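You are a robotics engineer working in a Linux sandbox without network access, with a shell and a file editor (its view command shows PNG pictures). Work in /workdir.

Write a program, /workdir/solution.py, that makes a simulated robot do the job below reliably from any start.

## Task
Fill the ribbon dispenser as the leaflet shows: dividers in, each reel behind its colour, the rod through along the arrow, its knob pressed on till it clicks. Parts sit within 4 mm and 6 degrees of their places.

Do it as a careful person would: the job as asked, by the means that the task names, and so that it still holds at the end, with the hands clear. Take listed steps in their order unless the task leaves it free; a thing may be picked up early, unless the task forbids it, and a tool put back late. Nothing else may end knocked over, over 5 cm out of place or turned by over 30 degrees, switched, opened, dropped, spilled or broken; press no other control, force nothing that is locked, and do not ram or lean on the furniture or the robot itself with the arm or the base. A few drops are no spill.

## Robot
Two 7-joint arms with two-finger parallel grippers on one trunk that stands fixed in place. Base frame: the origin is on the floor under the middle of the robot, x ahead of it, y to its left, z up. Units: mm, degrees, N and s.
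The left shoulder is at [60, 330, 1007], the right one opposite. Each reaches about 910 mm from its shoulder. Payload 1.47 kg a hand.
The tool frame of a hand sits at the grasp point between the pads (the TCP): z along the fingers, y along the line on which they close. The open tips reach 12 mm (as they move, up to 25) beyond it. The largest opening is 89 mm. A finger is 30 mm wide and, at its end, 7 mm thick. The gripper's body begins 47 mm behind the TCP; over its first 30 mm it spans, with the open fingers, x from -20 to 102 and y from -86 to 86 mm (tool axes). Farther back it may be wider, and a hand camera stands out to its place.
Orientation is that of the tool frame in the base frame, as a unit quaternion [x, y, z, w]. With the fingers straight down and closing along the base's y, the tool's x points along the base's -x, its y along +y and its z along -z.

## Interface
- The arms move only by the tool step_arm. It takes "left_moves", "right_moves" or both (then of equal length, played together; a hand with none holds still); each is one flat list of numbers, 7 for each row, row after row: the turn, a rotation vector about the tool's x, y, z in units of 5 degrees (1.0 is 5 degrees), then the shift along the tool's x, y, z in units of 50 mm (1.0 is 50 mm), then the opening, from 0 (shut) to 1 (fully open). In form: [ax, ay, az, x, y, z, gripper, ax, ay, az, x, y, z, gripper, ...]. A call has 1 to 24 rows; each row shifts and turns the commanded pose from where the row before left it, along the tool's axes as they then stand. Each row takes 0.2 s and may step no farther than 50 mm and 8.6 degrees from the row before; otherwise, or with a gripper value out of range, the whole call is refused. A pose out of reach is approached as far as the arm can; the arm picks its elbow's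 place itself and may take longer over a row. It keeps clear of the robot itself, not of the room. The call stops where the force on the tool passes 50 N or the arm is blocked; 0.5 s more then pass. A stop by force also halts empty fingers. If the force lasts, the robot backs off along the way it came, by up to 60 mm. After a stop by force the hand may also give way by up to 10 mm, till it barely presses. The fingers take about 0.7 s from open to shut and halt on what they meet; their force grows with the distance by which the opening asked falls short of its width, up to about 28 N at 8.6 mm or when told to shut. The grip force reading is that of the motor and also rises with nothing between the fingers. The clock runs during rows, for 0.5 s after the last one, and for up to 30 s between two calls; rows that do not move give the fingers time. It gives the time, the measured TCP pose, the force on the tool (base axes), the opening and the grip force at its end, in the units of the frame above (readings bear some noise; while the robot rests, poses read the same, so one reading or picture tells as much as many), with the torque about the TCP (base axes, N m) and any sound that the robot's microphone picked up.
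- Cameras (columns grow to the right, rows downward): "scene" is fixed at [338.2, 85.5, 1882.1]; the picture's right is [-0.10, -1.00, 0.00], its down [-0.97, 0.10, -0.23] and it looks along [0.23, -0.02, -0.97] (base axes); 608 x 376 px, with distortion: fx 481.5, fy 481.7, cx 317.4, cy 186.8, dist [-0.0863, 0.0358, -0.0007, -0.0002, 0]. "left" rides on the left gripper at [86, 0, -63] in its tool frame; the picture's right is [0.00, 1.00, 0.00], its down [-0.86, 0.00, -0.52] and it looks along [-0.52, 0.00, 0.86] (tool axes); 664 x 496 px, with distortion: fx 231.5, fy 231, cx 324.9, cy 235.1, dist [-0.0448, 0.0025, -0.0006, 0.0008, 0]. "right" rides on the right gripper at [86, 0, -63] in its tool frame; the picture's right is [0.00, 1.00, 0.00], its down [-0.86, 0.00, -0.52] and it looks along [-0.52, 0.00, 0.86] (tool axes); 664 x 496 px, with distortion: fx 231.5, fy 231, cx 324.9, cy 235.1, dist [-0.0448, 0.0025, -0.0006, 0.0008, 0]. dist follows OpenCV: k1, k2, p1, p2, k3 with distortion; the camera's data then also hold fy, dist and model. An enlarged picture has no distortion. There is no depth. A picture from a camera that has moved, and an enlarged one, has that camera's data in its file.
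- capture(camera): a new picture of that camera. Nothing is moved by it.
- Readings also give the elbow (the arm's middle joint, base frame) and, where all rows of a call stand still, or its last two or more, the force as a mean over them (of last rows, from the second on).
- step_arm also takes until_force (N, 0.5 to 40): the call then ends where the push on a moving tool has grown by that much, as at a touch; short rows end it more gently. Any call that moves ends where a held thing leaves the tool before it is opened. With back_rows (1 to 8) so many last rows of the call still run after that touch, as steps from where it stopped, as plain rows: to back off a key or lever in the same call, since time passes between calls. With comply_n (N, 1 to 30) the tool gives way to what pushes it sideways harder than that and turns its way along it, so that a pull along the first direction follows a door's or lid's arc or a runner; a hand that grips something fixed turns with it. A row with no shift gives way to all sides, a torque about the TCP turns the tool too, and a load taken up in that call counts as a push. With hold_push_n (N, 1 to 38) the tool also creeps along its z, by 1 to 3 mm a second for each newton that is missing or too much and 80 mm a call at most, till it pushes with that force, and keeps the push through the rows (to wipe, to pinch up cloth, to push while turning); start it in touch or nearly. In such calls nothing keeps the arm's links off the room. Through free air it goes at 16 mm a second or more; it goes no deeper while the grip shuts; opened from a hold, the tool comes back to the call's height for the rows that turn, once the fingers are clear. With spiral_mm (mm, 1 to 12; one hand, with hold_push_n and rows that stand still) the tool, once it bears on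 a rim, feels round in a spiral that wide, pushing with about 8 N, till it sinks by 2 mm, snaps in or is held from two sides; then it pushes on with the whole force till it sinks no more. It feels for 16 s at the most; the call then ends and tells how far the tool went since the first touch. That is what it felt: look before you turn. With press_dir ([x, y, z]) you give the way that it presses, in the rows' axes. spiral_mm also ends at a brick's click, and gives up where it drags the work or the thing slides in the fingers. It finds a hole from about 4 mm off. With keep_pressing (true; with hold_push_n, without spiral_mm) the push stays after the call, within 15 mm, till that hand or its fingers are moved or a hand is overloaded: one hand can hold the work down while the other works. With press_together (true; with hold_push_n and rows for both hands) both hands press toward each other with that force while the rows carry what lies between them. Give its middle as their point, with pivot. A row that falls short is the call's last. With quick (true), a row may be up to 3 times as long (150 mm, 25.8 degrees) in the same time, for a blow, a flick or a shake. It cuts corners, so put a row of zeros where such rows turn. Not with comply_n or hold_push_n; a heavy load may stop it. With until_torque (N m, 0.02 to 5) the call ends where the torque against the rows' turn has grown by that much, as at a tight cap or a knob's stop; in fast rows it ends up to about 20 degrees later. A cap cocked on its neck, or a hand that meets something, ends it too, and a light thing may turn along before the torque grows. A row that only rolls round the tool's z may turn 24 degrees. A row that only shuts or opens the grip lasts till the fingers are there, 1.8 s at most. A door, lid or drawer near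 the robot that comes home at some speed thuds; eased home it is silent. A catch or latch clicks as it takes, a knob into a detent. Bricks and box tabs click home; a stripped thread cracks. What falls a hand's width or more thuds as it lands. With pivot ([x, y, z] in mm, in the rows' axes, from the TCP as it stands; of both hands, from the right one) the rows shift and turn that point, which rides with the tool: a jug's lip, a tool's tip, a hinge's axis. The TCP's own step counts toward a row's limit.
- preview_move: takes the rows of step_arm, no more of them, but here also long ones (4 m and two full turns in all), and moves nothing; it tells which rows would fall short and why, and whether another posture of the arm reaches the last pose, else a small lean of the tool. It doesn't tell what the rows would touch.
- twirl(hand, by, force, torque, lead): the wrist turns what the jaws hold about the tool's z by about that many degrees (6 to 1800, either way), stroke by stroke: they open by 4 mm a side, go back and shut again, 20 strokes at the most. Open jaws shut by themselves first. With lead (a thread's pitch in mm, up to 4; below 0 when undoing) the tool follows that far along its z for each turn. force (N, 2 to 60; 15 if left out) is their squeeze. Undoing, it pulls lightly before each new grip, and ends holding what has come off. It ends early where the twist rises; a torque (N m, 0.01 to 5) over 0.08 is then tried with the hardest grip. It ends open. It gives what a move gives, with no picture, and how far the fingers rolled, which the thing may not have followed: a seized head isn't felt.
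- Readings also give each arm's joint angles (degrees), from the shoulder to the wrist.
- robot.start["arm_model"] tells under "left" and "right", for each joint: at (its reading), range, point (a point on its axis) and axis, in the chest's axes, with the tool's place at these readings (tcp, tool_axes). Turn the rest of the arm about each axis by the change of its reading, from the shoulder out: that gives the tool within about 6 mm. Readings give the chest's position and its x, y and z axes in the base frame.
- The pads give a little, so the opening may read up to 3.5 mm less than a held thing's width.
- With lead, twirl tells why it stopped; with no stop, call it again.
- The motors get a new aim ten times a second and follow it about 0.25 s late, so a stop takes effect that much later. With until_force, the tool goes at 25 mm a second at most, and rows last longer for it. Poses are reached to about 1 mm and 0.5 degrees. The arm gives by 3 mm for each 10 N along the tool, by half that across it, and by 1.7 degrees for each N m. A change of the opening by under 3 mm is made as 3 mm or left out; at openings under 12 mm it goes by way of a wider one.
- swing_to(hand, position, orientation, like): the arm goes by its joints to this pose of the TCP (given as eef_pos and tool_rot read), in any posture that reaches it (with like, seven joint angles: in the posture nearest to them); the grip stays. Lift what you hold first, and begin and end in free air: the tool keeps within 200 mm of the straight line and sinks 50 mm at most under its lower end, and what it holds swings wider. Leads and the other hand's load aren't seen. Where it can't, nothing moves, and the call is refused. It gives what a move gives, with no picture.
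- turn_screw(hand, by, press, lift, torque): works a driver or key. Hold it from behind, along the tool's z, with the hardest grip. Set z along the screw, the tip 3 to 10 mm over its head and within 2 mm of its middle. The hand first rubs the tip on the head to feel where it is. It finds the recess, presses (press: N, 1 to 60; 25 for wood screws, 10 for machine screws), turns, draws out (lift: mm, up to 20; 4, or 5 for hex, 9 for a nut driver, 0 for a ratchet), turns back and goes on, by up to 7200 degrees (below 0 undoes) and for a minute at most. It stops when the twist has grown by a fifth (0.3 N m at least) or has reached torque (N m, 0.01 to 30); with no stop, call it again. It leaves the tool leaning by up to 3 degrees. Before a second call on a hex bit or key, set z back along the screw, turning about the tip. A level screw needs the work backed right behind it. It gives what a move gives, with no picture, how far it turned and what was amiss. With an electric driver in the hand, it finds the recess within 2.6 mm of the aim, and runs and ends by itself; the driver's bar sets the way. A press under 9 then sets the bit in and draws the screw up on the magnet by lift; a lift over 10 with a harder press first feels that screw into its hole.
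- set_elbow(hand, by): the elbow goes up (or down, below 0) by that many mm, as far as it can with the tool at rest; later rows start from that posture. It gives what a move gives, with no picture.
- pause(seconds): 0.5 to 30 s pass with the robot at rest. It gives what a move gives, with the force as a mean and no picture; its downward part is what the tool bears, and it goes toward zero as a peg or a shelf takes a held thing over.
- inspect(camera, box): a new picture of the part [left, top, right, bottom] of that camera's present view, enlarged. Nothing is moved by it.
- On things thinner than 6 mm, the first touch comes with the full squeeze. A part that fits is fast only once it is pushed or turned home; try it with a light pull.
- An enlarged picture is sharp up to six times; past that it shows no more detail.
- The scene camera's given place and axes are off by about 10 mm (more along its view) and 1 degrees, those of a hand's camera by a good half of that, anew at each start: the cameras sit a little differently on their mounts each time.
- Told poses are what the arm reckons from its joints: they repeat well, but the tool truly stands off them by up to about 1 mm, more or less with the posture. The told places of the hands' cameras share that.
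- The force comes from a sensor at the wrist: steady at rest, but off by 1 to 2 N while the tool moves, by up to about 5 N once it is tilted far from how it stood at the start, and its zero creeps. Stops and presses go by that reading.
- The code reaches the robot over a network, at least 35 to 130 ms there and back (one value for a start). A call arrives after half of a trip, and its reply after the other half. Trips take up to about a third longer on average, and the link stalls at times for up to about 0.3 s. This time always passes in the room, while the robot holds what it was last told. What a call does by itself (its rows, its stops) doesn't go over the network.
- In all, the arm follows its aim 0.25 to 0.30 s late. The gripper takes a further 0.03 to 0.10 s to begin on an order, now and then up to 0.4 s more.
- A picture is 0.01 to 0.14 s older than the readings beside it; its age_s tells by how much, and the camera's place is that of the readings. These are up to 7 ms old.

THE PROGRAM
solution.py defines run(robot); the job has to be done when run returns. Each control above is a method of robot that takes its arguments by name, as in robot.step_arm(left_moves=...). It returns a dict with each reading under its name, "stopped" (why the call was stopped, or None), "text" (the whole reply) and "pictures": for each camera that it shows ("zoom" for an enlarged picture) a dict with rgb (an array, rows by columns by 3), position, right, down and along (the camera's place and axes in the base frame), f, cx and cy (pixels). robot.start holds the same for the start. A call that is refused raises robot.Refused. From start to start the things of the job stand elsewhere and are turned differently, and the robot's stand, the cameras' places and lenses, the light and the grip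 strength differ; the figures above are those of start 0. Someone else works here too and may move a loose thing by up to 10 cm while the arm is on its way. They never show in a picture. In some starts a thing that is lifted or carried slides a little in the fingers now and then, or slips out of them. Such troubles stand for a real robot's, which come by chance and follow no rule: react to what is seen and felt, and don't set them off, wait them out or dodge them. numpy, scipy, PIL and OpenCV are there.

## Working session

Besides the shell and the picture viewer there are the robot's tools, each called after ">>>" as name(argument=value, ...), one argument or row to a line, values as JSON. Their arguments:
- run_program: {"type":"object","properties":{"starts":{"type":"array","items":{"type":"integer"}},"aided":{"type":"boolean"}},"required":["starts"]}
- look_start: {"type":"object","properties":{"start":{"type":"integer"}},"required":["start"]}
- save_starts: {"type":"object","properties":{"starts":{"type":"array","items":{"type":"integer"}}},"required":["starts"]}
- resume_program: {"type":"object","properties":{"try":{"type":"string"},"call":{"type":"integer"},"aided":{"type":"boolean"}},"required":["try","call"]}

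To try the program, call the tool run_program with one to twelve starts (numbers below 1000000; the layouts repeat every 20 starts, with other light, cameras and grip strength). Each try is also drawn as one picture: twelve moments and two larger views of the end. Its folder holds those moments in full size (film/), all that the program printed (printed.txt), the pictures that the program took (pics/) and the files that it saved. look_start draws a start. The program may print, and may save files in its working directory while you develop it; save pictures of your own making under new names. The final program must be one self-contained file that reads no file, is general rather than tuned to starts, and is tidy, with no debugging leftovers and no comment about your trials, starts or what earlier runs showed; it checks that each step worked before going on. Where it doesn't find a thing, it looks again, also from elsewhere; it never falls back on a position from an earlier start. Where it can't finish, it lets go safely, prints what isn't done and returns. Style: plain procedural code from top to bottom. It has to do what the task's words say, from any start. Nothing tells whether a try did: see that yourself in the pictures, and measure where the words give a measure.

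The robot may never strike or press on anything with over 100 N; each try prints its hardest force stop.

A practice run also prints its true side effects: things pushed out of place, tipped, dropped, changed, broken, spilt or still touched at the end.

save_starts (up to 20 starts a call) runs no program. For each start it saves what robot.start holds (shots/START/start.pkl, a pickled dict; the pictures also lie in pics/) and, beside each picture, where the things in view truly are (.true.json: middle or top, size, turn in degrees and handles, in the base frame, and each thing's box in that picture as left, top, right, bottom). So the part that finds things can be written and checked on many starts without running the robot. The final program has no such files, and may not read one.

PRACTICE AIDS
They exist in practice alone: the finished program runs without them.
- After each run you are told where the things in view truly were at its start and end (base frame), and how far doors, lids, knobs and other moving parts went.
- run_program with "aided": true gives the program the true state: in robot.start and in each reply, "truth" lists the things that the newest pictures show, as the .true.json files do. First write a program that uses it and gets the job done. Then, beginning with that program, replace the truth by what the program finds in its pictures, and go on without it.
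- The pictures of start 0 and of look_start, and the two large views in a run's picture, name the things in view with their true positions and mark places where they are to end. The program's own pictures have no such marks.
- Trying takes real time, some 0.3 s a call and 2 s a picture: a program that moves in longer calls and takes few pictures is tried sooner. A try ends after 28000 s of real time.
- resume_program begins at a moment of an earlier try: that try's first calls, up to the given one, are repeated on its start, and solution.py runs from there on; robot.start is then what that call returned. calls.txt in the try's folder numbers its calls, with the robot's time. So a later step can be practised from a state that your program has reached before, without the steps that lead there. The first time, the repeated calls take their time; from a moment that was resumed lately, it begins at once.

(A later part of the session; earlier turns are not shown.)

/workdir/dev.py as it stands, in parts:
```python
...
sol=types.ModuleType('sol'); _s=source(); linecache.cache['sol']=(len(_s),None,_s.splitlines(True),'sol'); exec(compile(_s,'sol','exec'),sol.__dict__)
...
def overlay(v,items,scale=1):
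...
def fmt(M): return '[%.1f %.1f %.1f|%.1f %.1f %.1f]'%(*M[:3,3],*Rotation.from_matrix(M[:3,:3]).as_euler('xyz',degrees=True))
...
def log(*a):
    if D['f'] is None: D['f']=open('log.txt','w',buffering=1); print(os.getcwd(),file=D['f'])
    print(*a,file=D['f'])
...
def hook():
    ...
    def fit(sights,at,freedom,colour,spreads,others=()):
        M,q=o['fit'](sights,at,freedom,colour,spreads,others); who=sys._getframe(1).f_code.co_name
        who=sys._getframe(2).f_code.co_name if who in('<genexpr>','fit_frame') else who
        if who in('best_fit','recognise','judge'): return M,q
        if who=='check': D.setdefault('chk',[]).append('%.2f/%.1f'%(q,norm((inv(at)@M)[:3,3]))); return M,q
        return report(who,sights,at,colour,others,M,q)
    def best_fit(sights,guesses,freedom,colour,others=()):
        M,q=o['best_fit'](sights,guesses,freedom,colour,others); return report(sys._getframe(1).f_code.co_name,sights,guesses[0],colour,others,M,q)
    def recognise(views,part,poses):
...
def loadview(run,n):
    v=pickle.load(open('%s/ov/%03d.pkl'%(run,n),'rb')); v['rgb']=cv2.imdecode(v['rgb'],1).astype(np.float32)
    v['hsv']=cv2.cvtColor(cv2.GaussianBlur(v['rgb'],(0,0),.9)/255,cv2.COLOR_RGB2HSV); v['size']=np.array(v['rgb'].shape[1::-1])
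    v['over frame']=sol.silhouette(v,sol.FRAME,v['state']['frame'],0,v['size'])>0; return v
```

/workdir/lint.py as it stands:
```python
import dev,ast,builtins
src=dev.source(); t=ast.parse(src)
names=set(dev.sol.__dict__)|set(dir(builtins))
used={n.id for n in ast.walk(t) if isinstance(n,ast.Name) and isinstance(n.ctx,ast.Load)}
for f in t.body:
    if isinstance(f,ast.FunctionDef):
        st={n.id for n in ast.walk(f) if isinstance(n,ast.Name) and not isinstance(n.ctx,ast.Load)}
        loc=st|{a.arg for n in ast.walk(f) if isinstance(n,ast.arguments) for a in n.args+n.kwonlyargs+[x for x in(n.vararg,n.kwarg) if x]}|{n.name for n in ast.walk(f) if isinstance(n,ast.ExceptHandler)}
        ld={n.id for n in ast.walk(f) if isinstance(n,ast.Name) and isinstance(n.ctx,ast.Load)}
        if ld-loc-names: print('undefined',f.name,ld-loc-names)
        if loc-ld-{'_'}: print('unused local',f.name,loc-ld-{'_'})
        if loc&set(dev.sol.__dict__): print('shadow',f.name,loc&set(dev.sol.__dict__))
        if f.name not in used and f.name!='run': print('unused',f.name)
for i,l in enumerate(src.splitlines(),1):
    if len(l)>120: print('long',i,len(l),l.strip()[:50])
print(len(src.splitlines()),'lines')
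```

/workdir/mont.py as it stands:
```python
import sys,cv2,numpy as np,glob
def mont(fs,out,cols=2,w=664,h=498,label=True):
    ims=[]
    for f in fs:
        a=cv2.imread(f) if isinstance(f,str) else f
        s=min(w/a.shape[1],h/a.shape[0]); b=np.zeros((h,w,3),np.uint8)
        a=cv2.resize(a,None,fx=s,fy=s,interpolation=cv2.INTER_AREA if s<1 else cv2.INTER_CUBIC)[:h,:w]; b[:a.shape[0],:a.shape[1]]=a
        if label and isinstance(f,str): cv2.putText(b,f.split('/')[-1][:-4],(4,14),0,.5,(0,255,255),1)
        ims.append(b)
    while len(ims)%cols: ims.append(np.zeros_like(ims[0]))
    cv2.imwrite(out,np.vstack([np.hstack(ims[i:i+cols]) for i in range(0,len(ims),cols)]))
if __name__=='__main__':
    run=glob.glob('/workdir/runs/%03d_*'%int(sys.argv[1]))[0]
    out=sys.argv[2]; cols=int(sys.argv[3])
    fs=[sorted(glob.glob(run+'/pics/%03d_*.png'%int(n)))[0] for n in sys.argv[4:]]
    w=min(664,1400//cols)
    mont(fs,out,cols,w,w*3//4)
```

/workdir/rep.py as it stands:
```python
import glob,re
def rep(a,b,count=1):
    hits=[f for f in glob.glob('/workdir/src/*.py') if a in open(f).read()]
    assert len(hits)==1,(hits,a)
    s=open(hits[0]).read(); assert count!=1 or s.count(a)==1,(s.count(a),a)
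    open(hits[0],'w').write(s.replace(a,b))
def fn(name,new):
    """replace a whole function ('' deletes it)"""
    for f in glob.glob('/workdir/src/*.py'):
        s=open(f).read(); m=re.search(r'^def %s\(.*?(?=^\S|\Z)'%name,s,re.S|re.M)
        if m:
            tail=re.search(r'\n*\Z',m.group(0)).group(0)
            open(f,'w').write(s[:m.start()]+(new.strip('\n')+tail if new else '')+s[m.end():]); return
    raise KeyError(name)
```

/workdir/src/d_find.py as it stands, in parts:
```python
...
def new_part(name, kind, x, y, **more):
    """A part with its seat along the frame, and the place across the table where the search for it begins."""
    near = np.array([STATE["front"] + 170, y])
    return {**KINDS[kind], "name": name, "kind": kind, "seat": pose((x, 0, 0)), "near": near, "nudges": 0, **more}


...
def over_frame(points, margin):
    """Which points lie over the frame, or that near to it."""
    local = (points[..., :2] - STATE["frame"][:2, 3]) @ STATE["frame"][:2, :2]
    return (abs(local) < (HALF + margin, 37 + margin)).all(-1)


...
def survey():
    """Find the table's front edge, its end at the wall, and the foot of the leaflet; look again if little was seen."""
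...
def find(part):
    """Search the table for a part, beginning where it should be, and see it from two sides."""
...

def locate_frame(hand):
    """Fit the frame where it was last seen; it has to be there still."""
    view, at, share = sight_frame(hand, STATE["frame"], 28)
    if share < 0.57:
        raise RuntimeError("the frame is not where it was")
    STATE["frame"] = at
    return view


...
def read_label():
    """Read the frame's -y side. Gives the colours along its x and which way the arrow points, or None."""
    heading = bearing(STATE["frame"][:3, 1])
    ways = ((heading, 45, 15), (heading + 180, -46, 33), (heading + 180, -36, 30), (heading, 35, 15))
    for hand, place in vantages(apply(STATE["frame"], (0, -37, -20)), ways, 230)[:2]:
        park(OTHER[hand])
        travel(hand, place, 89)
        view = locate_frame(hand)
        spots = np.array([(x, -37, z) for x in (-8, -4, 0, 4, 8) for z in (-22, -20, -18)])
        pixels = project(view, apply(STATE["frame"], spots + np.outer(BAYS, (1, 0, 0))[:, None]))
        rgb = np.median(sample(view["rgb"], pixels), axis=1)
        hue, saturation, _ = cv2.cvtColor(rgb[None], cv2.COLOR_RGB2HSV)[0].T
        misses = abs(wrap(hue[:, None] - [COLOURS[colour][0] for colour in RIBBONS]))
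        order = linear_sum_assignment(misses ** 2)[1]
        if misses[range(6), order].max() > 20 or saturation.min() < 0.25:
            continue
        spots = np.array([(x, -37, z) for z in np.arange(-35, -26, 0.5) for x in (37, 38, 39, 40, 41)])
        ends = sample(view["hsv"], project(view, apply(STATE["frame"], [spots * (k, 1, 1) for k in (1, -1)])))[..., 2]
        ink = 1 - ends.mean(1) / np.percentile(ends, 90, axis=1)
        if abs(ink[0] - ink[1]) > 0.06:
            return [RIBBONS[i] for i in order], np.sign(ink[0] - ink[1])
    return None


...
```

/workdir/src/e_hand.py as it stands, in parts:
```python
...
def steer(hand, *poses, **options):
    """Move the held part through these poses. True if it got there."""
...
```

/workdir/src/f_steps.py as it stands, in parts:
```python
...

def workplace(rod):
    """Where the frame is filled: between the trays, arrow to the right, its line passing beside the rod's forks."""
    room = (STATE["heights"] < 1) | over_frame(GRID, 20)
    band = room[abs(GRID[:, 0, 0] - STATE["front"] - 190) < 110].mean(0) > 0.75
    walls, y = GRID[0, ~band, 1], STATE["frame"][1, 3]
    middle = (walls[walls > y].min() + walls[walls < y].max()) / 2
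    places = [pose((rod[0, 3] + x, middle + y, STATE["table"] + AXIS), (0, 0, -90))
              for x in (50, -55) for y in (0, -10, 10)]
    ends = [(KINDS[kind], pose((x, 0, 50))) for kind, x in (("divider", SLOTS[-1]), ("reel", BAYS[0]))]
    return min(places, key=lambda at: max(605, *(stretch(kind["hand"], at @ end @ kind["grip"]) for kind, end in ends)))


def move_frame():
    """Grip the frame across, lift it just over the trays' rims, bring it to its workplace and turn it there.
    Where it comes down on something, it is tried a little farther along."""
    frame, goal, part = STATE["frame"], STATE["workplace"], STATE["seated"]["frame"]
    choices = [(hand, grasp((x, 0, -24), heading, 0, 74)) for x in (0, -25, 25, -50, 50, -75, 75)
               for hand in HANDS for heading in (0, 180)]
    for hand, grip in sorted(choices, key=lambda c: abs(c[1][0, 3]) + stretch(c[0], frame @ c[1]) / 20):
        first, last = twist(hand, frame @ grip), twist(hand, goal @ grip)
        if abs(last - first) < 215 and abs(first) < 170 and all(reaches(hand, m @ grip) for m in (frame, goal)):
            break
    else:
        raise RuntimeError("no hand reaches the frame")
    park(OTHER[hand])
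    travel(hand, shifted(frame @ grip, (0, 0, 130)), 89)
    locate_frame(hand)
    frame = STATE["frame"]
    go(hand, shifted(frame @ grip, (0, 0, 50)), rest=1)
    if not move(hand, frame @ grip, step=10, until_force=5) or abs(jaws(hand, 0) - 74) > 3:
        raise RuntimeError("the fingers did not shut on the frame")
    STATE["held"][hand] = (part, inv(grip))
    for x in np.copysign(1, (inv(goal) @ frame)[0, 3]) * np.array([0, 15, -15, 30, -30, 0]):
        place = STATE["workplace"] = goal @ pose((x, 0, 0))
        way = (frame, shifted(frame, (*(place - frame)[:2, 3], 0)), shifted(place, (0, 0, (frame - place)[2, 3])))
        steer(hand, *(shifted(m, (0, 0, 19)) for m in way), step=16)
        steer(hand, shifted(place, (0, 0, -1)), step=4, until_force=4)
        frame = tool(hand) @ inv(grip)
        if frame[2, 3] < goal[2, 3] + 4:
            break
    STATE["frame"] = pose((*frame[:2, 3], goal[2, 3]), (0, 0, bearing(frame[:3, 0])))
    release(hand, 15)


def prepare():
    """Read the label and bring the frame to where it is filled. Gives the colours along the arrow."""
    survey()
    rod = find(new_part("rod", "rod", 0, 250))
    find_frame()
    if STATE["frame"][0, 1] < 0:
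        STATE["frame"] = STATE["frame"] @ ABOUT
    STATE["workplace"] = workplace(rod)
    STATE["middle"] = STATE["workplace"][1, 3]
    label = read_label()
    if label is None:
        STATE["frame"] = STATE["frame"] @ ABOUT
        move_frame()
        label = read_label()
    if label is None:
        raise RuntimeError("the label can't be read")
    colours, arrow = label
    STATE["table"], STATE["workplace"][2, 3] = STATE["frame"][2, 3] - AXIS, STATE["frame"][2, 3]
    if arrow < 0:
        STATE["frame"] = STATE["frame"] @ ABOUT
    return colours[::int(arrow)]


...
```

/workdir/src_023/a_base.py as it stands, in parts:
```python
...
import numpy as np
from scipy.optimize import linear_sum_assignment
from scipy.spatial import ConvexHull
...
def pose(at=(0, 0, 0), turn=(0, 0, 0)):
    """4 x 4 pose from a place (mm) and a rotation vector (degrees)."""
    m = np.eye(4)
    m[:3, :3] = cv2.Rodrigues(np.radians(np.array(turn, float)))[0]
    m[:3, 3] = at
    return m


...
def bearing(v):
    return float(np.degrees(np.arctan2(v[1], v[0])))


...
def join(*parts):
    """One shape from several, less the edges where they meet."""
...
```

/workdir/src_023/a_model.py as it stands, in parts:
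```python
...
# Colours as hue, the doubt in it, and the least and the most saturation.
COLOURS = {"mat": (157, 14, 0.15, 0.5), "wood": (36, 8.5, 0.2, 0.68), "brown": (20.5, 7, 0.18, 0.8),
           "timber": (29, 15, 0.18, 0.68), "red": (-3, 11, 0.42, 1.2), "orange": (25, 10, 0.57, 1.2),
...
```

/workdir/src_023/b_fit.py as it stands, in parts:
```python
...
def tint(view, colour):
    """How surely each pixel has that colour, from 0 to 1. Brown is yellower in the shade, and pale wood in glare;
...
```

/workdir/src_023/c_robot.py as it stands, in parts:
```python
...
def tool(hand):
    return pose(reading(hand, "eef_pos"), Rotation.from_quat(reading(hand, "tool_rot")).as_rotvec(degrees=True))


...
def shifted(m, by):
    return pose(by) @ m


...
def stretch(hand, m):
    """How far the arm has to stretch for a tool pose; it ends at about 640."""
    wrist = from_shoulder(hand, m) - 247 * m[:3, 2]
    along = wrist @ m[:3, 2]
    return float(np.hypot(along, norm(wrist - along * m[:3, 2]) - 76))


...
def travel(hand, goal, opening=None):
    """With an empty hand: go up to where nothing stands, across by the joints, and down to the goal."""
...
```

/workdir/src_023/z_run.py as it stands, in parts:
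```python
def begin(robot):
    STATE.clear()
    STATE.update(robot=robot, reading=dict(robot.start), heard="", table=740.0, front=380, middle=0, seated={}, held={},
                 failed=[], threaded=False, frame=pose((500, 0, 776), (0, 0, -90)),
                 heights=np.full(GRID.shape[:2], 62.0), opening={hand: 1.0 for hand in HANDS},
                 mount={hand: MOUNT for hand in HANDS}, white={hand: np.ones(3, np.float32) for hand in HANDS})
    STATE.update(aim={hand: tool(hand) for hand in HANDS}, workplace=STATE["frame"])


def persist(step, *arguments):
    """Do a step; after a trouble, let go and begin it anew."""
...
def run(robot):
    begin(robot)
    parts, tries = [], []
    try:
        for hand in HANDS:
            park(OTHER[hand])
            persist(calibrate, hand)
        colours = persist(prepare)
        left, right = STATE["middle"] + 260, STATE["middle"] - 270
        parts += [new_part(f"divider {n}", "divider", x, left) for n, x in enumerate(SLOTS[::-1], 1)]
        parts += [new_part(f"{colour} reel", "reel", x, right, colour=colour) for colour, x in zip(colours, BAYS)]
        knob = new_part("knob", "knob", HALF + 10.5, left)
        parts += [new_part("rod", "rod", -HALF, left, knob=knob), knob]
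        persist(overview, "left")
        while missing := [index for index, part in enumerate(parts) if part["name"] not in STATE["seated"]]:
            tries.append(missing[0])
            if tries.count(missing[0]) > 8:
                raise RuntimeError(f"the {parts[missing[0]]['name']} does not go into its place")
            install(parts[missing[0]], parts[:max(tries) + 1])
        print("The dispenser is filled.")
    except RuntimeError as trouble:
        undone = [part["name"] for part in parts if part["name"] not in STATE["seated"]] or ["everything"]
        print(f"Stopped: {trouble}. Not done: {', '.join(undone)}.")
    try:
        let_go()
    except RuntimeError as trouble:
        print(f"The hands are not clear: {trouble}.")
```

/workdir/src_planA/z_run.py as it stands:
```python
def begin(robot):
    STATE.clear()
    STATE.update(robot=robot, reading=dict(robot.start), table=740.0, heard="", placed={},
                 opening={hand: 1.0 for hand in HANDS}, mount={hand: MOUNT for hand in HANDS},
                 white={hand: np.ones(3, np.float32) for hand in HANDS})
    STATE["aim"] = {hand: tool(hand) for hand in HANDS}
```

View /workdir/my/t41.png

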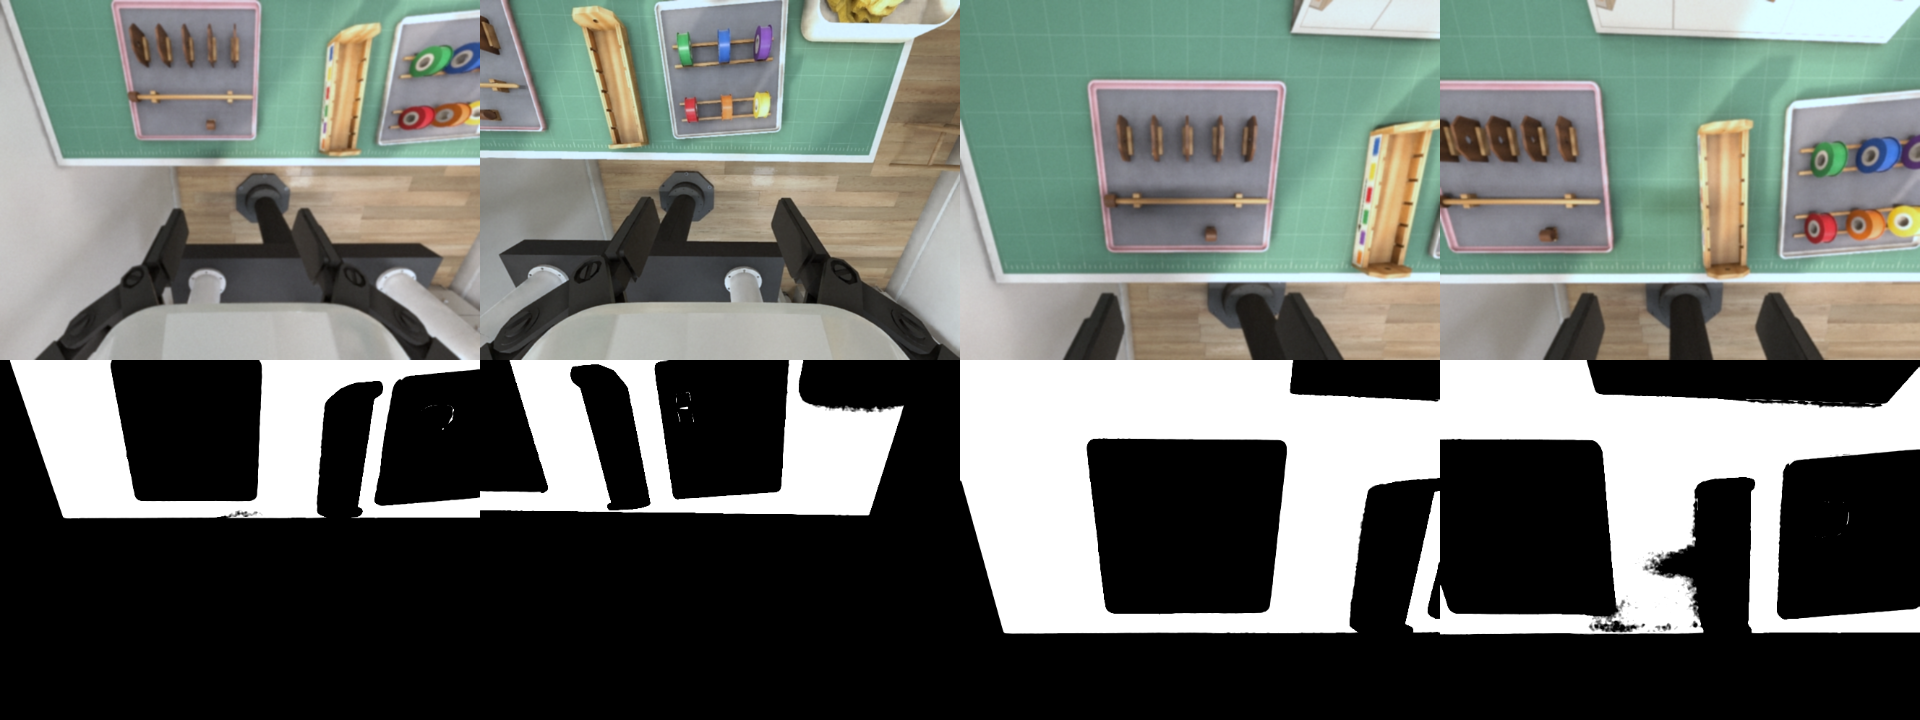

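```bash
cd /workdir; cat > t42.py <<'E'
from dev import *
import glob,re
for d in sorted(glob.glob('runs/02[234]_*')):
    out=[]
    fs=sorted(glob.glob(d+'/ov/*.pkl'),key=lambda f:int(f.split('/')[-1][:-4]))
    for hand in HANDS:
        H=[]
        for f in fs[10:120:2]:
            v=loadview(d,int(f.split('/')[-1][:-4]))
            if v['hand']!=hand: continue
            h,s,val=cv2.split(cv2.cvtColor(cv2.GaussianBlur(v['rgb'],(0,0),.9)/255,cv2.COLOR_RGB2HSV))
            m=(h>95)&(h<200)&(s>.12)&(s<.47)&(val>.15)
            m=cv2.erode(np.uint8(m),np.ones((15,15),np.uint8))>0
            if m.sum()>20000: H.append([np.percentile(h[m],2),np.median(h[m]),np.percentile(h[m],98),np.percentile(s[m],2),np.percentile(s[m],98),(tint(v,'mat')[m]<.5).mean(),(tint(v,'green')[m]>.3).mean()])
        H=np.array(H)
        if len(H): out.append('%.0f %.0f %.0f s%.2f %.2f miss%.2f green%.2f'%(H[:,0].min(),np.median(H[:,1]),H[:,2].max(),H[:,3].min(),H[:,4].max(),H[:,5].max(),H[:,6].max()))
    print(d[5:],' | '.join(out))
E
python t42.py
```

```text
022_start11 131 155 160 s0.21 0.32 miss0.09 green0.00 | 136 155 160 s0.22 0.32 miss0.11 green0.01
022_start13 133 157 159 s0.19 0.31 miss0.04 green0.00 | 142 155 157 s0.19 0.33 miss0.02 green0.00
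022_start15 149 156 160 s0.23 0.34 miss0.00 green0.00 | 119 155 159 s0.22 0.45 miss0.74 green0.72
022_start2 136 156 159 s0.19 0.33 miss0.04 green0.00 | 136 156 159 s0.24 0.35 miss0.05 green0.01
022_start5 138 156 162 s0.21 0.34 miss0.04 green0.00 | 130 158 163 s0.21 0.43 miss0.06 green0.06
022_start6 136 156 159 s0.18 0.32 miss0.04 green0.00 | 138 156 159 s0.24 0.36 miss0.05 green0.03
022_start7 144 155 159 s0.23 0.35 miss0.02 green0.00 | 138 155 160 s0.22 0.36 miss0.03 green0.03
022_start9 138 157 164 s0.22 0.34 miss0.04 green0.00 | 136 155 163 s0.27 0.35 miss0.03 green0.02
023_start100 145 155 158 s0.22 0.34 miss0.00 green0.00 | 120 154 159 s0.22 0.43 miss0.12 green0.06
023_start101 136 156 160 s0.21 0.34 miss0.04 green0.00 | 115 158 162 s0.19 0.41 miss0.12 green0.04
023_start102 136 157 165 s0.22 0.34 miss0.04 green0.00 | 119 156 163 s0.24 0.43 miss0.12 green0.05
023_start103 148 156 169 s0.24 0.37 miss0.00 green0.00 | 122 156 166 s0.18 0.45 miss0.12 green0.09
023_start104 149 156 159 s0.21 0.34 miss0.00 green0.00 | 148 155 159 s0.23 0.34 miss0.00 green0.00
023_start105 138 158 162 s0.22 0.34 miss0.03 green0.00 | 125 157 161 s0.24 0.40 miss0.07 green0.04
023_start106 139 155 159 s0.23 0.34 miss0.04 green0.00 | 149 154 157 s0.28 0.34 miss0.00 green0.00
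023_start107 150 155 160 s0.23 0.34 miss0.00 green0.00 | 124 155 160 s0.21 0.41 miss0.10 green0.05
023_start108 149 155 162 s0.23 0.34 miss0.00 green0.00 | 125 154 161 s0.23 0.42 miss0.09 green0.05
023_start109 135 156 160 s0.22 0.34 miss0.05 green0.00 | 118 155 158 s0.22 0.38 miss0.14 green0.04
023_start110 130 156 163 s0.22 0.34 miss0.09 green0.00 | 149 154 158 s0.26 0.33 miss0.00 green0.00
023_start111 134 156 159 s0.23 0.33 miss0.05 green0.00 | 119 155 158 s0.22 0.42 miss0.11 green0.04
024_start104 151 156 161 s0.19 0.33 miss0.00 green0.00 | 137 155 160 s0.21 0.35 miss0.02 green0.01
024_start105 150 158 161 s0.19 0.33 miss0.00 green0.00 | 141 157 161 s0.24 0.33 miss0.03 green0.02
024_start106 151 155 159 s0.22 0.34 miss0.00 green0.00 | 135 155 160 s0.26 0.35 miss0.02 green0.02
024_start108 150 156 160 s0.20 0.33 miss0.00 green0.00 | 124 154 160 s0.23 0.42 miss0.08 green0.05
024_start110 149 156 159 s0.19 0.34 miss0.00 green0.00 | 136 156 163 s0.19 0.34 miss0.03 green0.01
024_start112 147 157 161 s0.20 0.33 miss0.00 green0.00 | 138 155 160 s0.26 0.34 miss0.02 green0.01
024_start113 150 157 161 s0.20 0.33 miss0.00 green0.00 | 137 156 161 s0.25 0.35 miss0.03 green0.02
024_start114 137 152 157 s0.22 0.33 miss0.08 green0.00 | 148 153 158 s0.25 0.34 miss0.01 green0.00
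```

```bash
cd /workdir; cat > e1.py <<'E'
from rep import *
rep('"mat": (157, 14, 0.15, 0.5)','"mat": (149, 23, 0.15, 0.46)')
fn('workplace','''
def workplace():
    """Where the frame is filled: between the trays, arrow to the right, its line passing beside the rod's forks."""
    survey()
    band = abs(GRID[:, 0, 0] - STATE["front"] - 190) < 110
    beside = ~over_frame(GRID[band], 15)
    covered = (beside & (STATE["heights"][band] > 1)).sum(0) > 0.6 * beside.sum(0)
    trays = GRID[0, binary_opening(covered, np.ones(15)), 1]
    middles = ((trays[1:] + trays[:-1]) / 2)[np.diff(trays) > 2 * HALF]
    if not len(middles):
        raise RuntimeError("there is no room between the trays")
    middle = min(middles, key=lambda y: abs(y - STATE["frame"][1, 3]))
    places = [pose((STATE["forks"] + x, middle + y, STATE["table"] + AXIS), (0, 0, -90))
              for x in (50, -55) for y in (0, -10, 10)]
    ends = [(KINDS[kind], pose((x, 0, 50))) for kind, x in (("divider", SLOTS[-1]), ("reel", BAYS[0]))]
    return min(places, key=lambda at: max(605, *(stretch(kind["hand"], at @ end @ kind["grip"]) for kind, end in ends)))
''')
rep('from scipy.optimize','from scipy.ndimage import binary_opening\nfrom scipy.optimize')
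s=open('src/f_steps.py').read()
a=s.index('    for x in np.copysign(1, (inv(goal)'); b=s.index('    STATE["frame"] = pose((*frame[:2, 3], goal[2, 3])')
s=s[:a]+'''    way = (frame, shifted(frame, (*(goal - frame)[:2, 3], 0)), shifted(goal, (0, 0, (frame - goal)[2, 3])))
    steer(hand, *(shifted(m, (0, 0, 19)) for m in way), step=16)
    steer(hand, shifted(goal, (0, 0, -1)), step=4, until_force=4)
    frame = tool(hand) @ inv(grip)
'''+s[b:]
open('src/f_steps.py','w').write(s)
rep('''bring it to its workplace and turn it there.
    Where it comes down on something, it is tried a little farther along."""
    frame, goal, part = STATE["frame"], STATE["workplace"], STATE["seated"]["frame"]
''','''bring it to its workplace and turn it there."""
    goal = STATE["workplace"] = workplace()
    frame, part = STATE["frame"], STATE["seated"]["frame"]
''')
rep('''    STATE["frame"] = pose((*frame[:2, 3], goal[2, 3]), (0, 0, bearing(frame[:3, 0])))''','''    STATE["frame"] = pose(frame[:3, 3], (0, 0, bearing(frame[:3, 0])))''')
E
python e1.py; grep -n 'middle"\]\|workplace"\]' src/*.py | cut -c1-190
```

```text
src/c_robot.py:210:    travel(hand, aimed((430, STATE["middle"] / 2 + SIDE[hand] * 460, 1000), 0, 10))
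src/d_find.py:52:    local = apply(inv(STATE["workplace"]), np.dstack([GRID, np.full(GRID.shape[:2], STATE["table"])]))
src/f_steps.py:32:    goal = STATE["workplace"] = workplace()
src/f_steps.py:65:    STATE["workplace"] = workplace(rod)
src/f_steps.py:66:    STATE["middle"] = STATE["workplace"][1, 3]
src/f_steps.py:75:    STATE["table"], STATE["workplace"][2, 3] = STATE["frame"][2, 3] - AXIS, STATE["frame"][2, 3]
src/f_steps.py:85:            off = inv(STATE["workplace"]) @ STATE["frame"]
src/z_run.py:40:        left, right = STATE["middle"] + 260, STATE["middle"] - 270
```

```bash
cd /workdir; cat > e1.py <<'E'
from rep import *
rep('''    STATE["workplace"] = workplace(rod)
    STATE["middle"] = STATE["workplace"][1, 3]
''','')
rep('''    rod = find(new_part("rod", "rod", 0, 250))
''','''    STATE["forks"] = find(new_part("rod", "rod", 0, 250))[0, 3]
''')
rep('"""Read the label and bring the frame to where it is filled. Gives the colours along the arrow."""','"""Find the rod\'s forks and the frame, and read its label. Gives the colours along the arrow."""')
rep('STATE["middle"] / 2','STATE["workplace"][1, 3] / 2')
rep('''        left, right = STATE["middle"] + 260, STATE["middle"] - 270
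''','''        persist(overview, "left")
        left, right = STATE["workplace"][1, 3] + (260, -270)
''')
rep('''        persist(overview, "left")
        while missing''','''        while missing''')
rep('front=380, middle=0, seated={}, held={},','front=380, seated={}, held={},')
rep('''    STATE.update(aim={hand: tool(hand) for hand in HANDS}, workplace=STATE["frame"])''','''    STATE["aim"] = {hand: tool(hand) for hand in HANDS}''')
rep('''frame=pose((500, 0, 776), (0, 0, -90)),''','''frame=pose((500, 0, 776), (0, 0, -90)), workplace=pose(),''')
E
python e1.py; python lint.py; cat > t43.py <<'E'
# offline: gap middle from the survey pictures
from dev import *
import dev,glob,re,types
S=sol.STATE
for d in sorted(glob.glob('runs/02[234]_*')):
    L=open(d+'/log.txt').read()
    m=re.search(r'<< find (\[[^\]]*\])\n>> workplace\n<< workplace \[(\S+) (\S+)',L); 
    if not m: continue
    x,y,z,_,_,yaw=[float(a) for a in re.split(r'[ |]',m.group(1)[1:-1])]
    rod=float(re.search(r'<< find \[(\S+)',L).group(1))
    ns=sorted(int(f.split('/')[-1][:-4]) for f in glob.glob(d+'/ov/*.pkl'))
    vs=[loadview(d,n) for n in ns[10:18]]; vs=[v for v in vs if v['f']<400 and v['camera'][2,3]>1050 and abs(abs(v['tool'][1,3])-230)<3]
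    st=vs[-1]['state']
    fr=re.search(r"front', (\d+)",L).group(1)
    S.update(table=740.,front=float(fr),frame=pose((x,y,z),(0,0,yaw)),forks=rod,heights=np.full(GRID.shape[:2],62.))
    it=iter(vs[-2:]*3)
    sol.park=sol.travel=lambda *a,**k:None; sol.look=lambda *a,**k:next(it)
    w=sol.workplace()
    T={}
    for k in('pink parts tray','white reel tray'):
        t=re.search(r'TRUE \d+ %s \[([^\]]*)\]'%k,L); T[k]=float(t.group(1).split(',')[1]) if t else np.nan
    print(d[5:],len(vs),'old',m.group(2),m.group(3),'new',w[:2,3].round(),'true mid',(T['pink parts tray']+T['white reel tray'])/2)
E
python t43.py
```

```text
1564 lines
022_start11 2 old 594.0 -64.0 new [594. -64.] true mid -53.5
022_start13 2 old 595.2 -70.0 new [595. -70.] true mid -60.5
022_start15 4 old 538.7 -116.0 new [ 539. -118.] true mid -105.5
022_start2 2 old 544.4 26.0 new [544.  26.] true mid 35.0
022_start5 2 old 493.8 -118.0 new [ 494. -120.] true mid -109.0
022_start6 2 old 593.3 -24.0 new [593. -24.] true mid -15.0
022_start7 4 old 588.0 -108.0 new [ 588. -108.] true mid -108.5
022_start9 2 old 497.7 -114.0 new [ 498. -122.] true mid -109.5
023_start100 2 old 538.9 26.0 new [539.  24.] true mid 35.0
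023_start101 2 old 494.4 -66.0 new [494. -66.] true mid -55.5
023_start102 2 old 543.5 26.0 new [544.  26.] true mid 35.0
023_start103 2 old 488.8 -126.0 new [ 489. -124.] true mid -115.0
023_start104 2 old 488.8 80.0 new [489.  82.] true mid 91.0
023_start105 2 old 494.7 -118.0 new [ 495. -122.] true mid -109.0
023_start106 2 old 593.9 -26.0 new [594. -26.] true mid -15.0
023_start107 4 old 588.7 -108.0 new [ 589. -110.] true mid -108.5
023_start108 2 old 538.8 -66.0 new [539. -64.] true mid -54.5
023_start109 2 old 497.4 -114.0 new [ 497. -122.] true mid -109.5
023_start110 2 old 541.4 32.0 new [541.  30.] true mid 40.5
023_start111 2 old 594.3 -64.0 new [594. -64.] true mid -53.5
024_start104 2 old 489.5 80.0 new [490.  82.] true mid 91.0
024_start105 2 old 494.5 -118.0 new [ 494. -122.] true mid -109.0
024_start106 2 old 593.8 -26.0 new [594. -26.] true mid -15.0
024_start108 2 old 539.1 -66.0 new [539. -66.] true mid -54.5
024_start110 2 old 541.5 32.0 new [542.  30.] true mid 40.5
024_start112 2 old 492.7 -110.0 new [ 493. -126.] true mid -114.0
024_start113 2 old 593.5 -70.0 new [594. -70.] true mid -60.5
024_start114 4 old 589.1 -32.0 new [589.  22.] true mid 42.0
```

```bash
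cd /workdir; cat > t44.py <<'E'
from dev import *
import dev
S=sol.STATE; S.update(seated={},held={},table=740.)
d='runs/024_start114'; ims=[]
for n in (58,60,64,70):
    v=loadview(d,n); at=pose((638,-15,776),(0,0,-175))
    M,q=sol.fit([(v,FRAME)],at,(4,4,1,.15,.15,3),'frame',COARSE); print(n,fmt(M),q)
    ims.append(cv2.resize(overlay(v,[(FRAME,M)]),(800,600)))
cv2.imwrite('my/t44.png',np.vstack([np.hstack(ims[:2]),np.hstack(ims[2:])]))
E
python t44.py; grep -h 'sight_frame FRAME' runs/024_start1{04,05,06,08,10,12,13}/log.txt | sed -E 's/.* q([0-9.]+) .*/\1/' | sort -n | awk '{printf "%.2f\n",int($1*20)/20}' | uniq -c
```

```text
58 [637.5 -15.8 776.5|0.0 0.0 -175.5] 0.9420289855072463
60 [637.8 -15.0 775.1|-0.0 -0.0 -175.3] 0.9637681159420289
64 [637.4 -15.7 775.9|-0.0 -0.1 -175.2] 0.6326530612244898
70 [637.9 -15.1 775.5|-0.0 -0.0 -175.3] 0.9850746268656716
      2 0.70
      1 0.75
      9 0.80
     26 0.85
     89 0.90
    167 0.95
     24 1.00
```

View /workdir/my/t44.png

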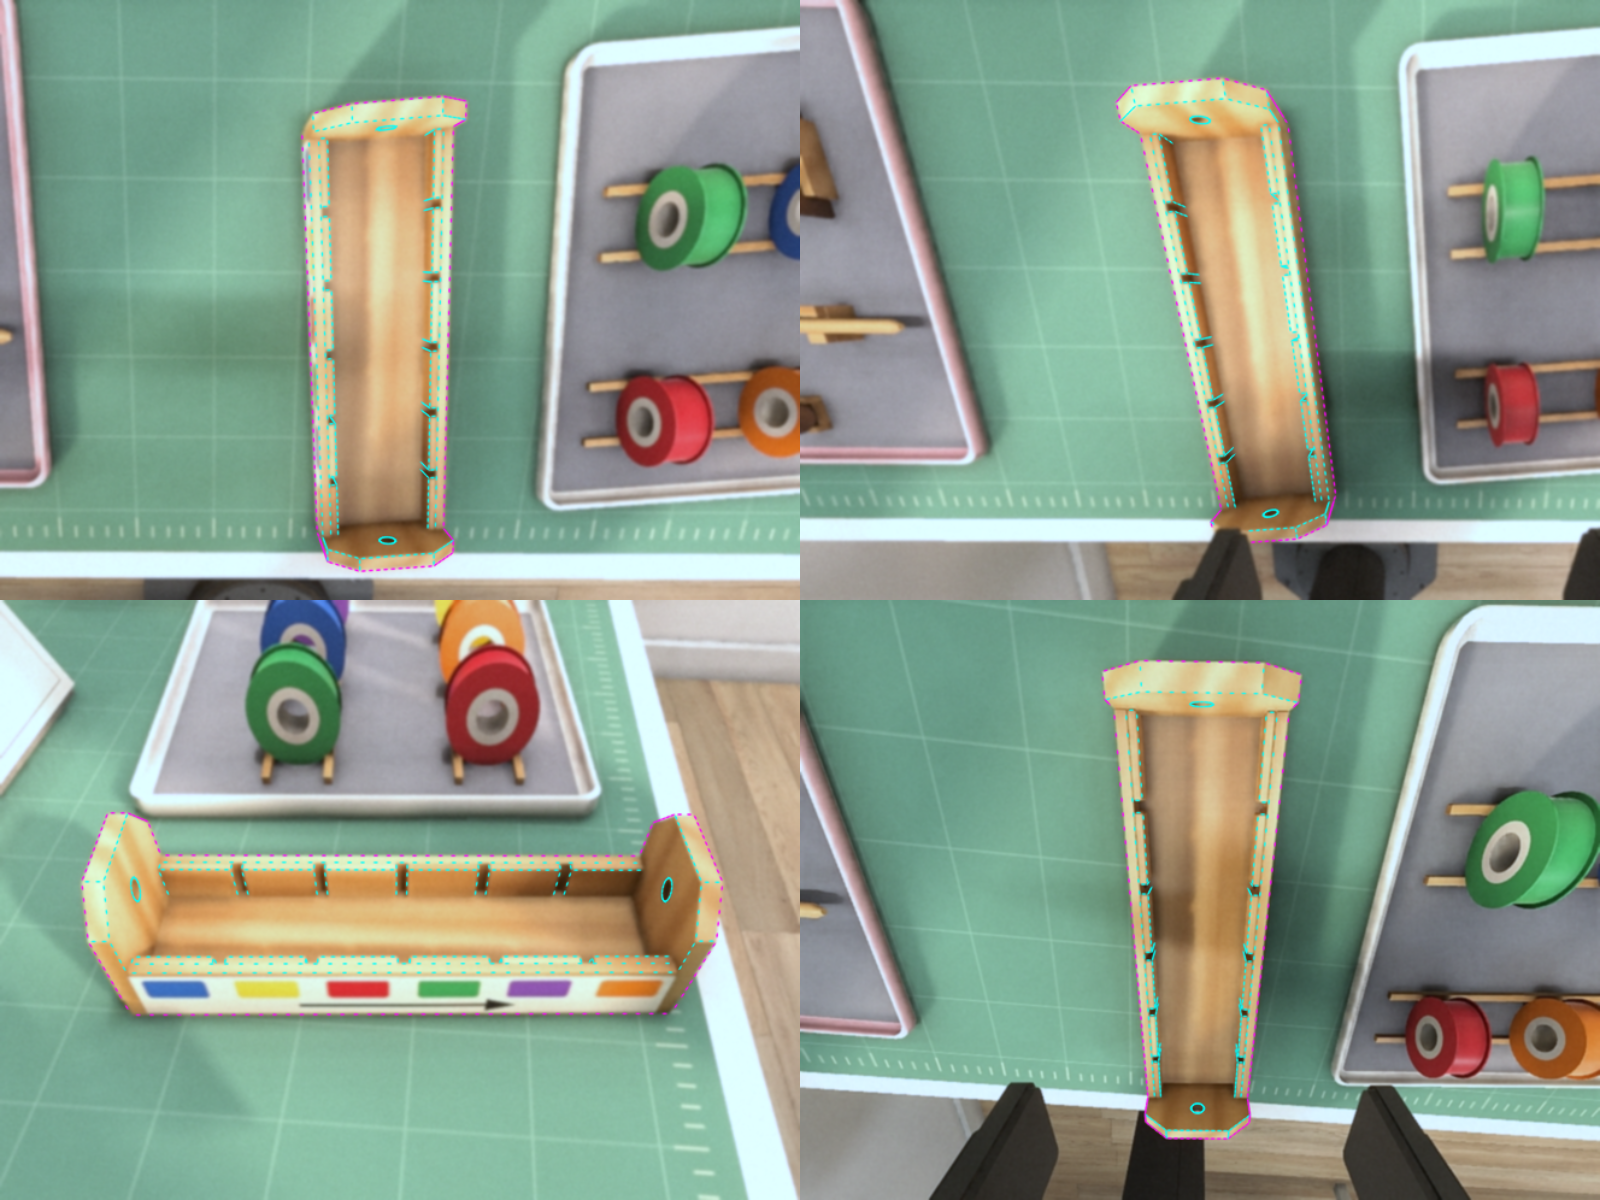

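```bash
cd /workdir; cat > e1.py <<'E'
from rep import *
rep('def locate_frame(hand):','def locate_frame(hand, least=0.6):')
rep('    if share < 0.57:\n','    if share < least:\n')
rep('''        travel(hand, place, 89)
        view = locate_frame(hand)
''','''        travel(hand, place, 89)
        view = locate_frame(hand, 0.45)
''')
E
python e1.py; python lint.py; cat > verify.py <<'E'
"""check end states pasted from the log's truth is not available; uses last TRUE lines only as a hint"""
E
rm verify.py; sed -i "s/who=sys._getframe(2).f_code.co_name if who in('<genexpr>','fit_frame') else who/who=sys._getframe(2).f_code.co_name if who in('<genexpr>','fit_frame') else who/; s/return report(sys._getframe(1).f_code.co_name,sights,guesses\[0\]/return report(sys._getframe(1).f_code.co_name.replace('sight_frame','locate_frame:'+sys._getframe(3).f_code.co_name),sights,guesses[0]/" dev.py; grep -c "locate_frame:" dev.py
```

```text
1564 lines
1
```

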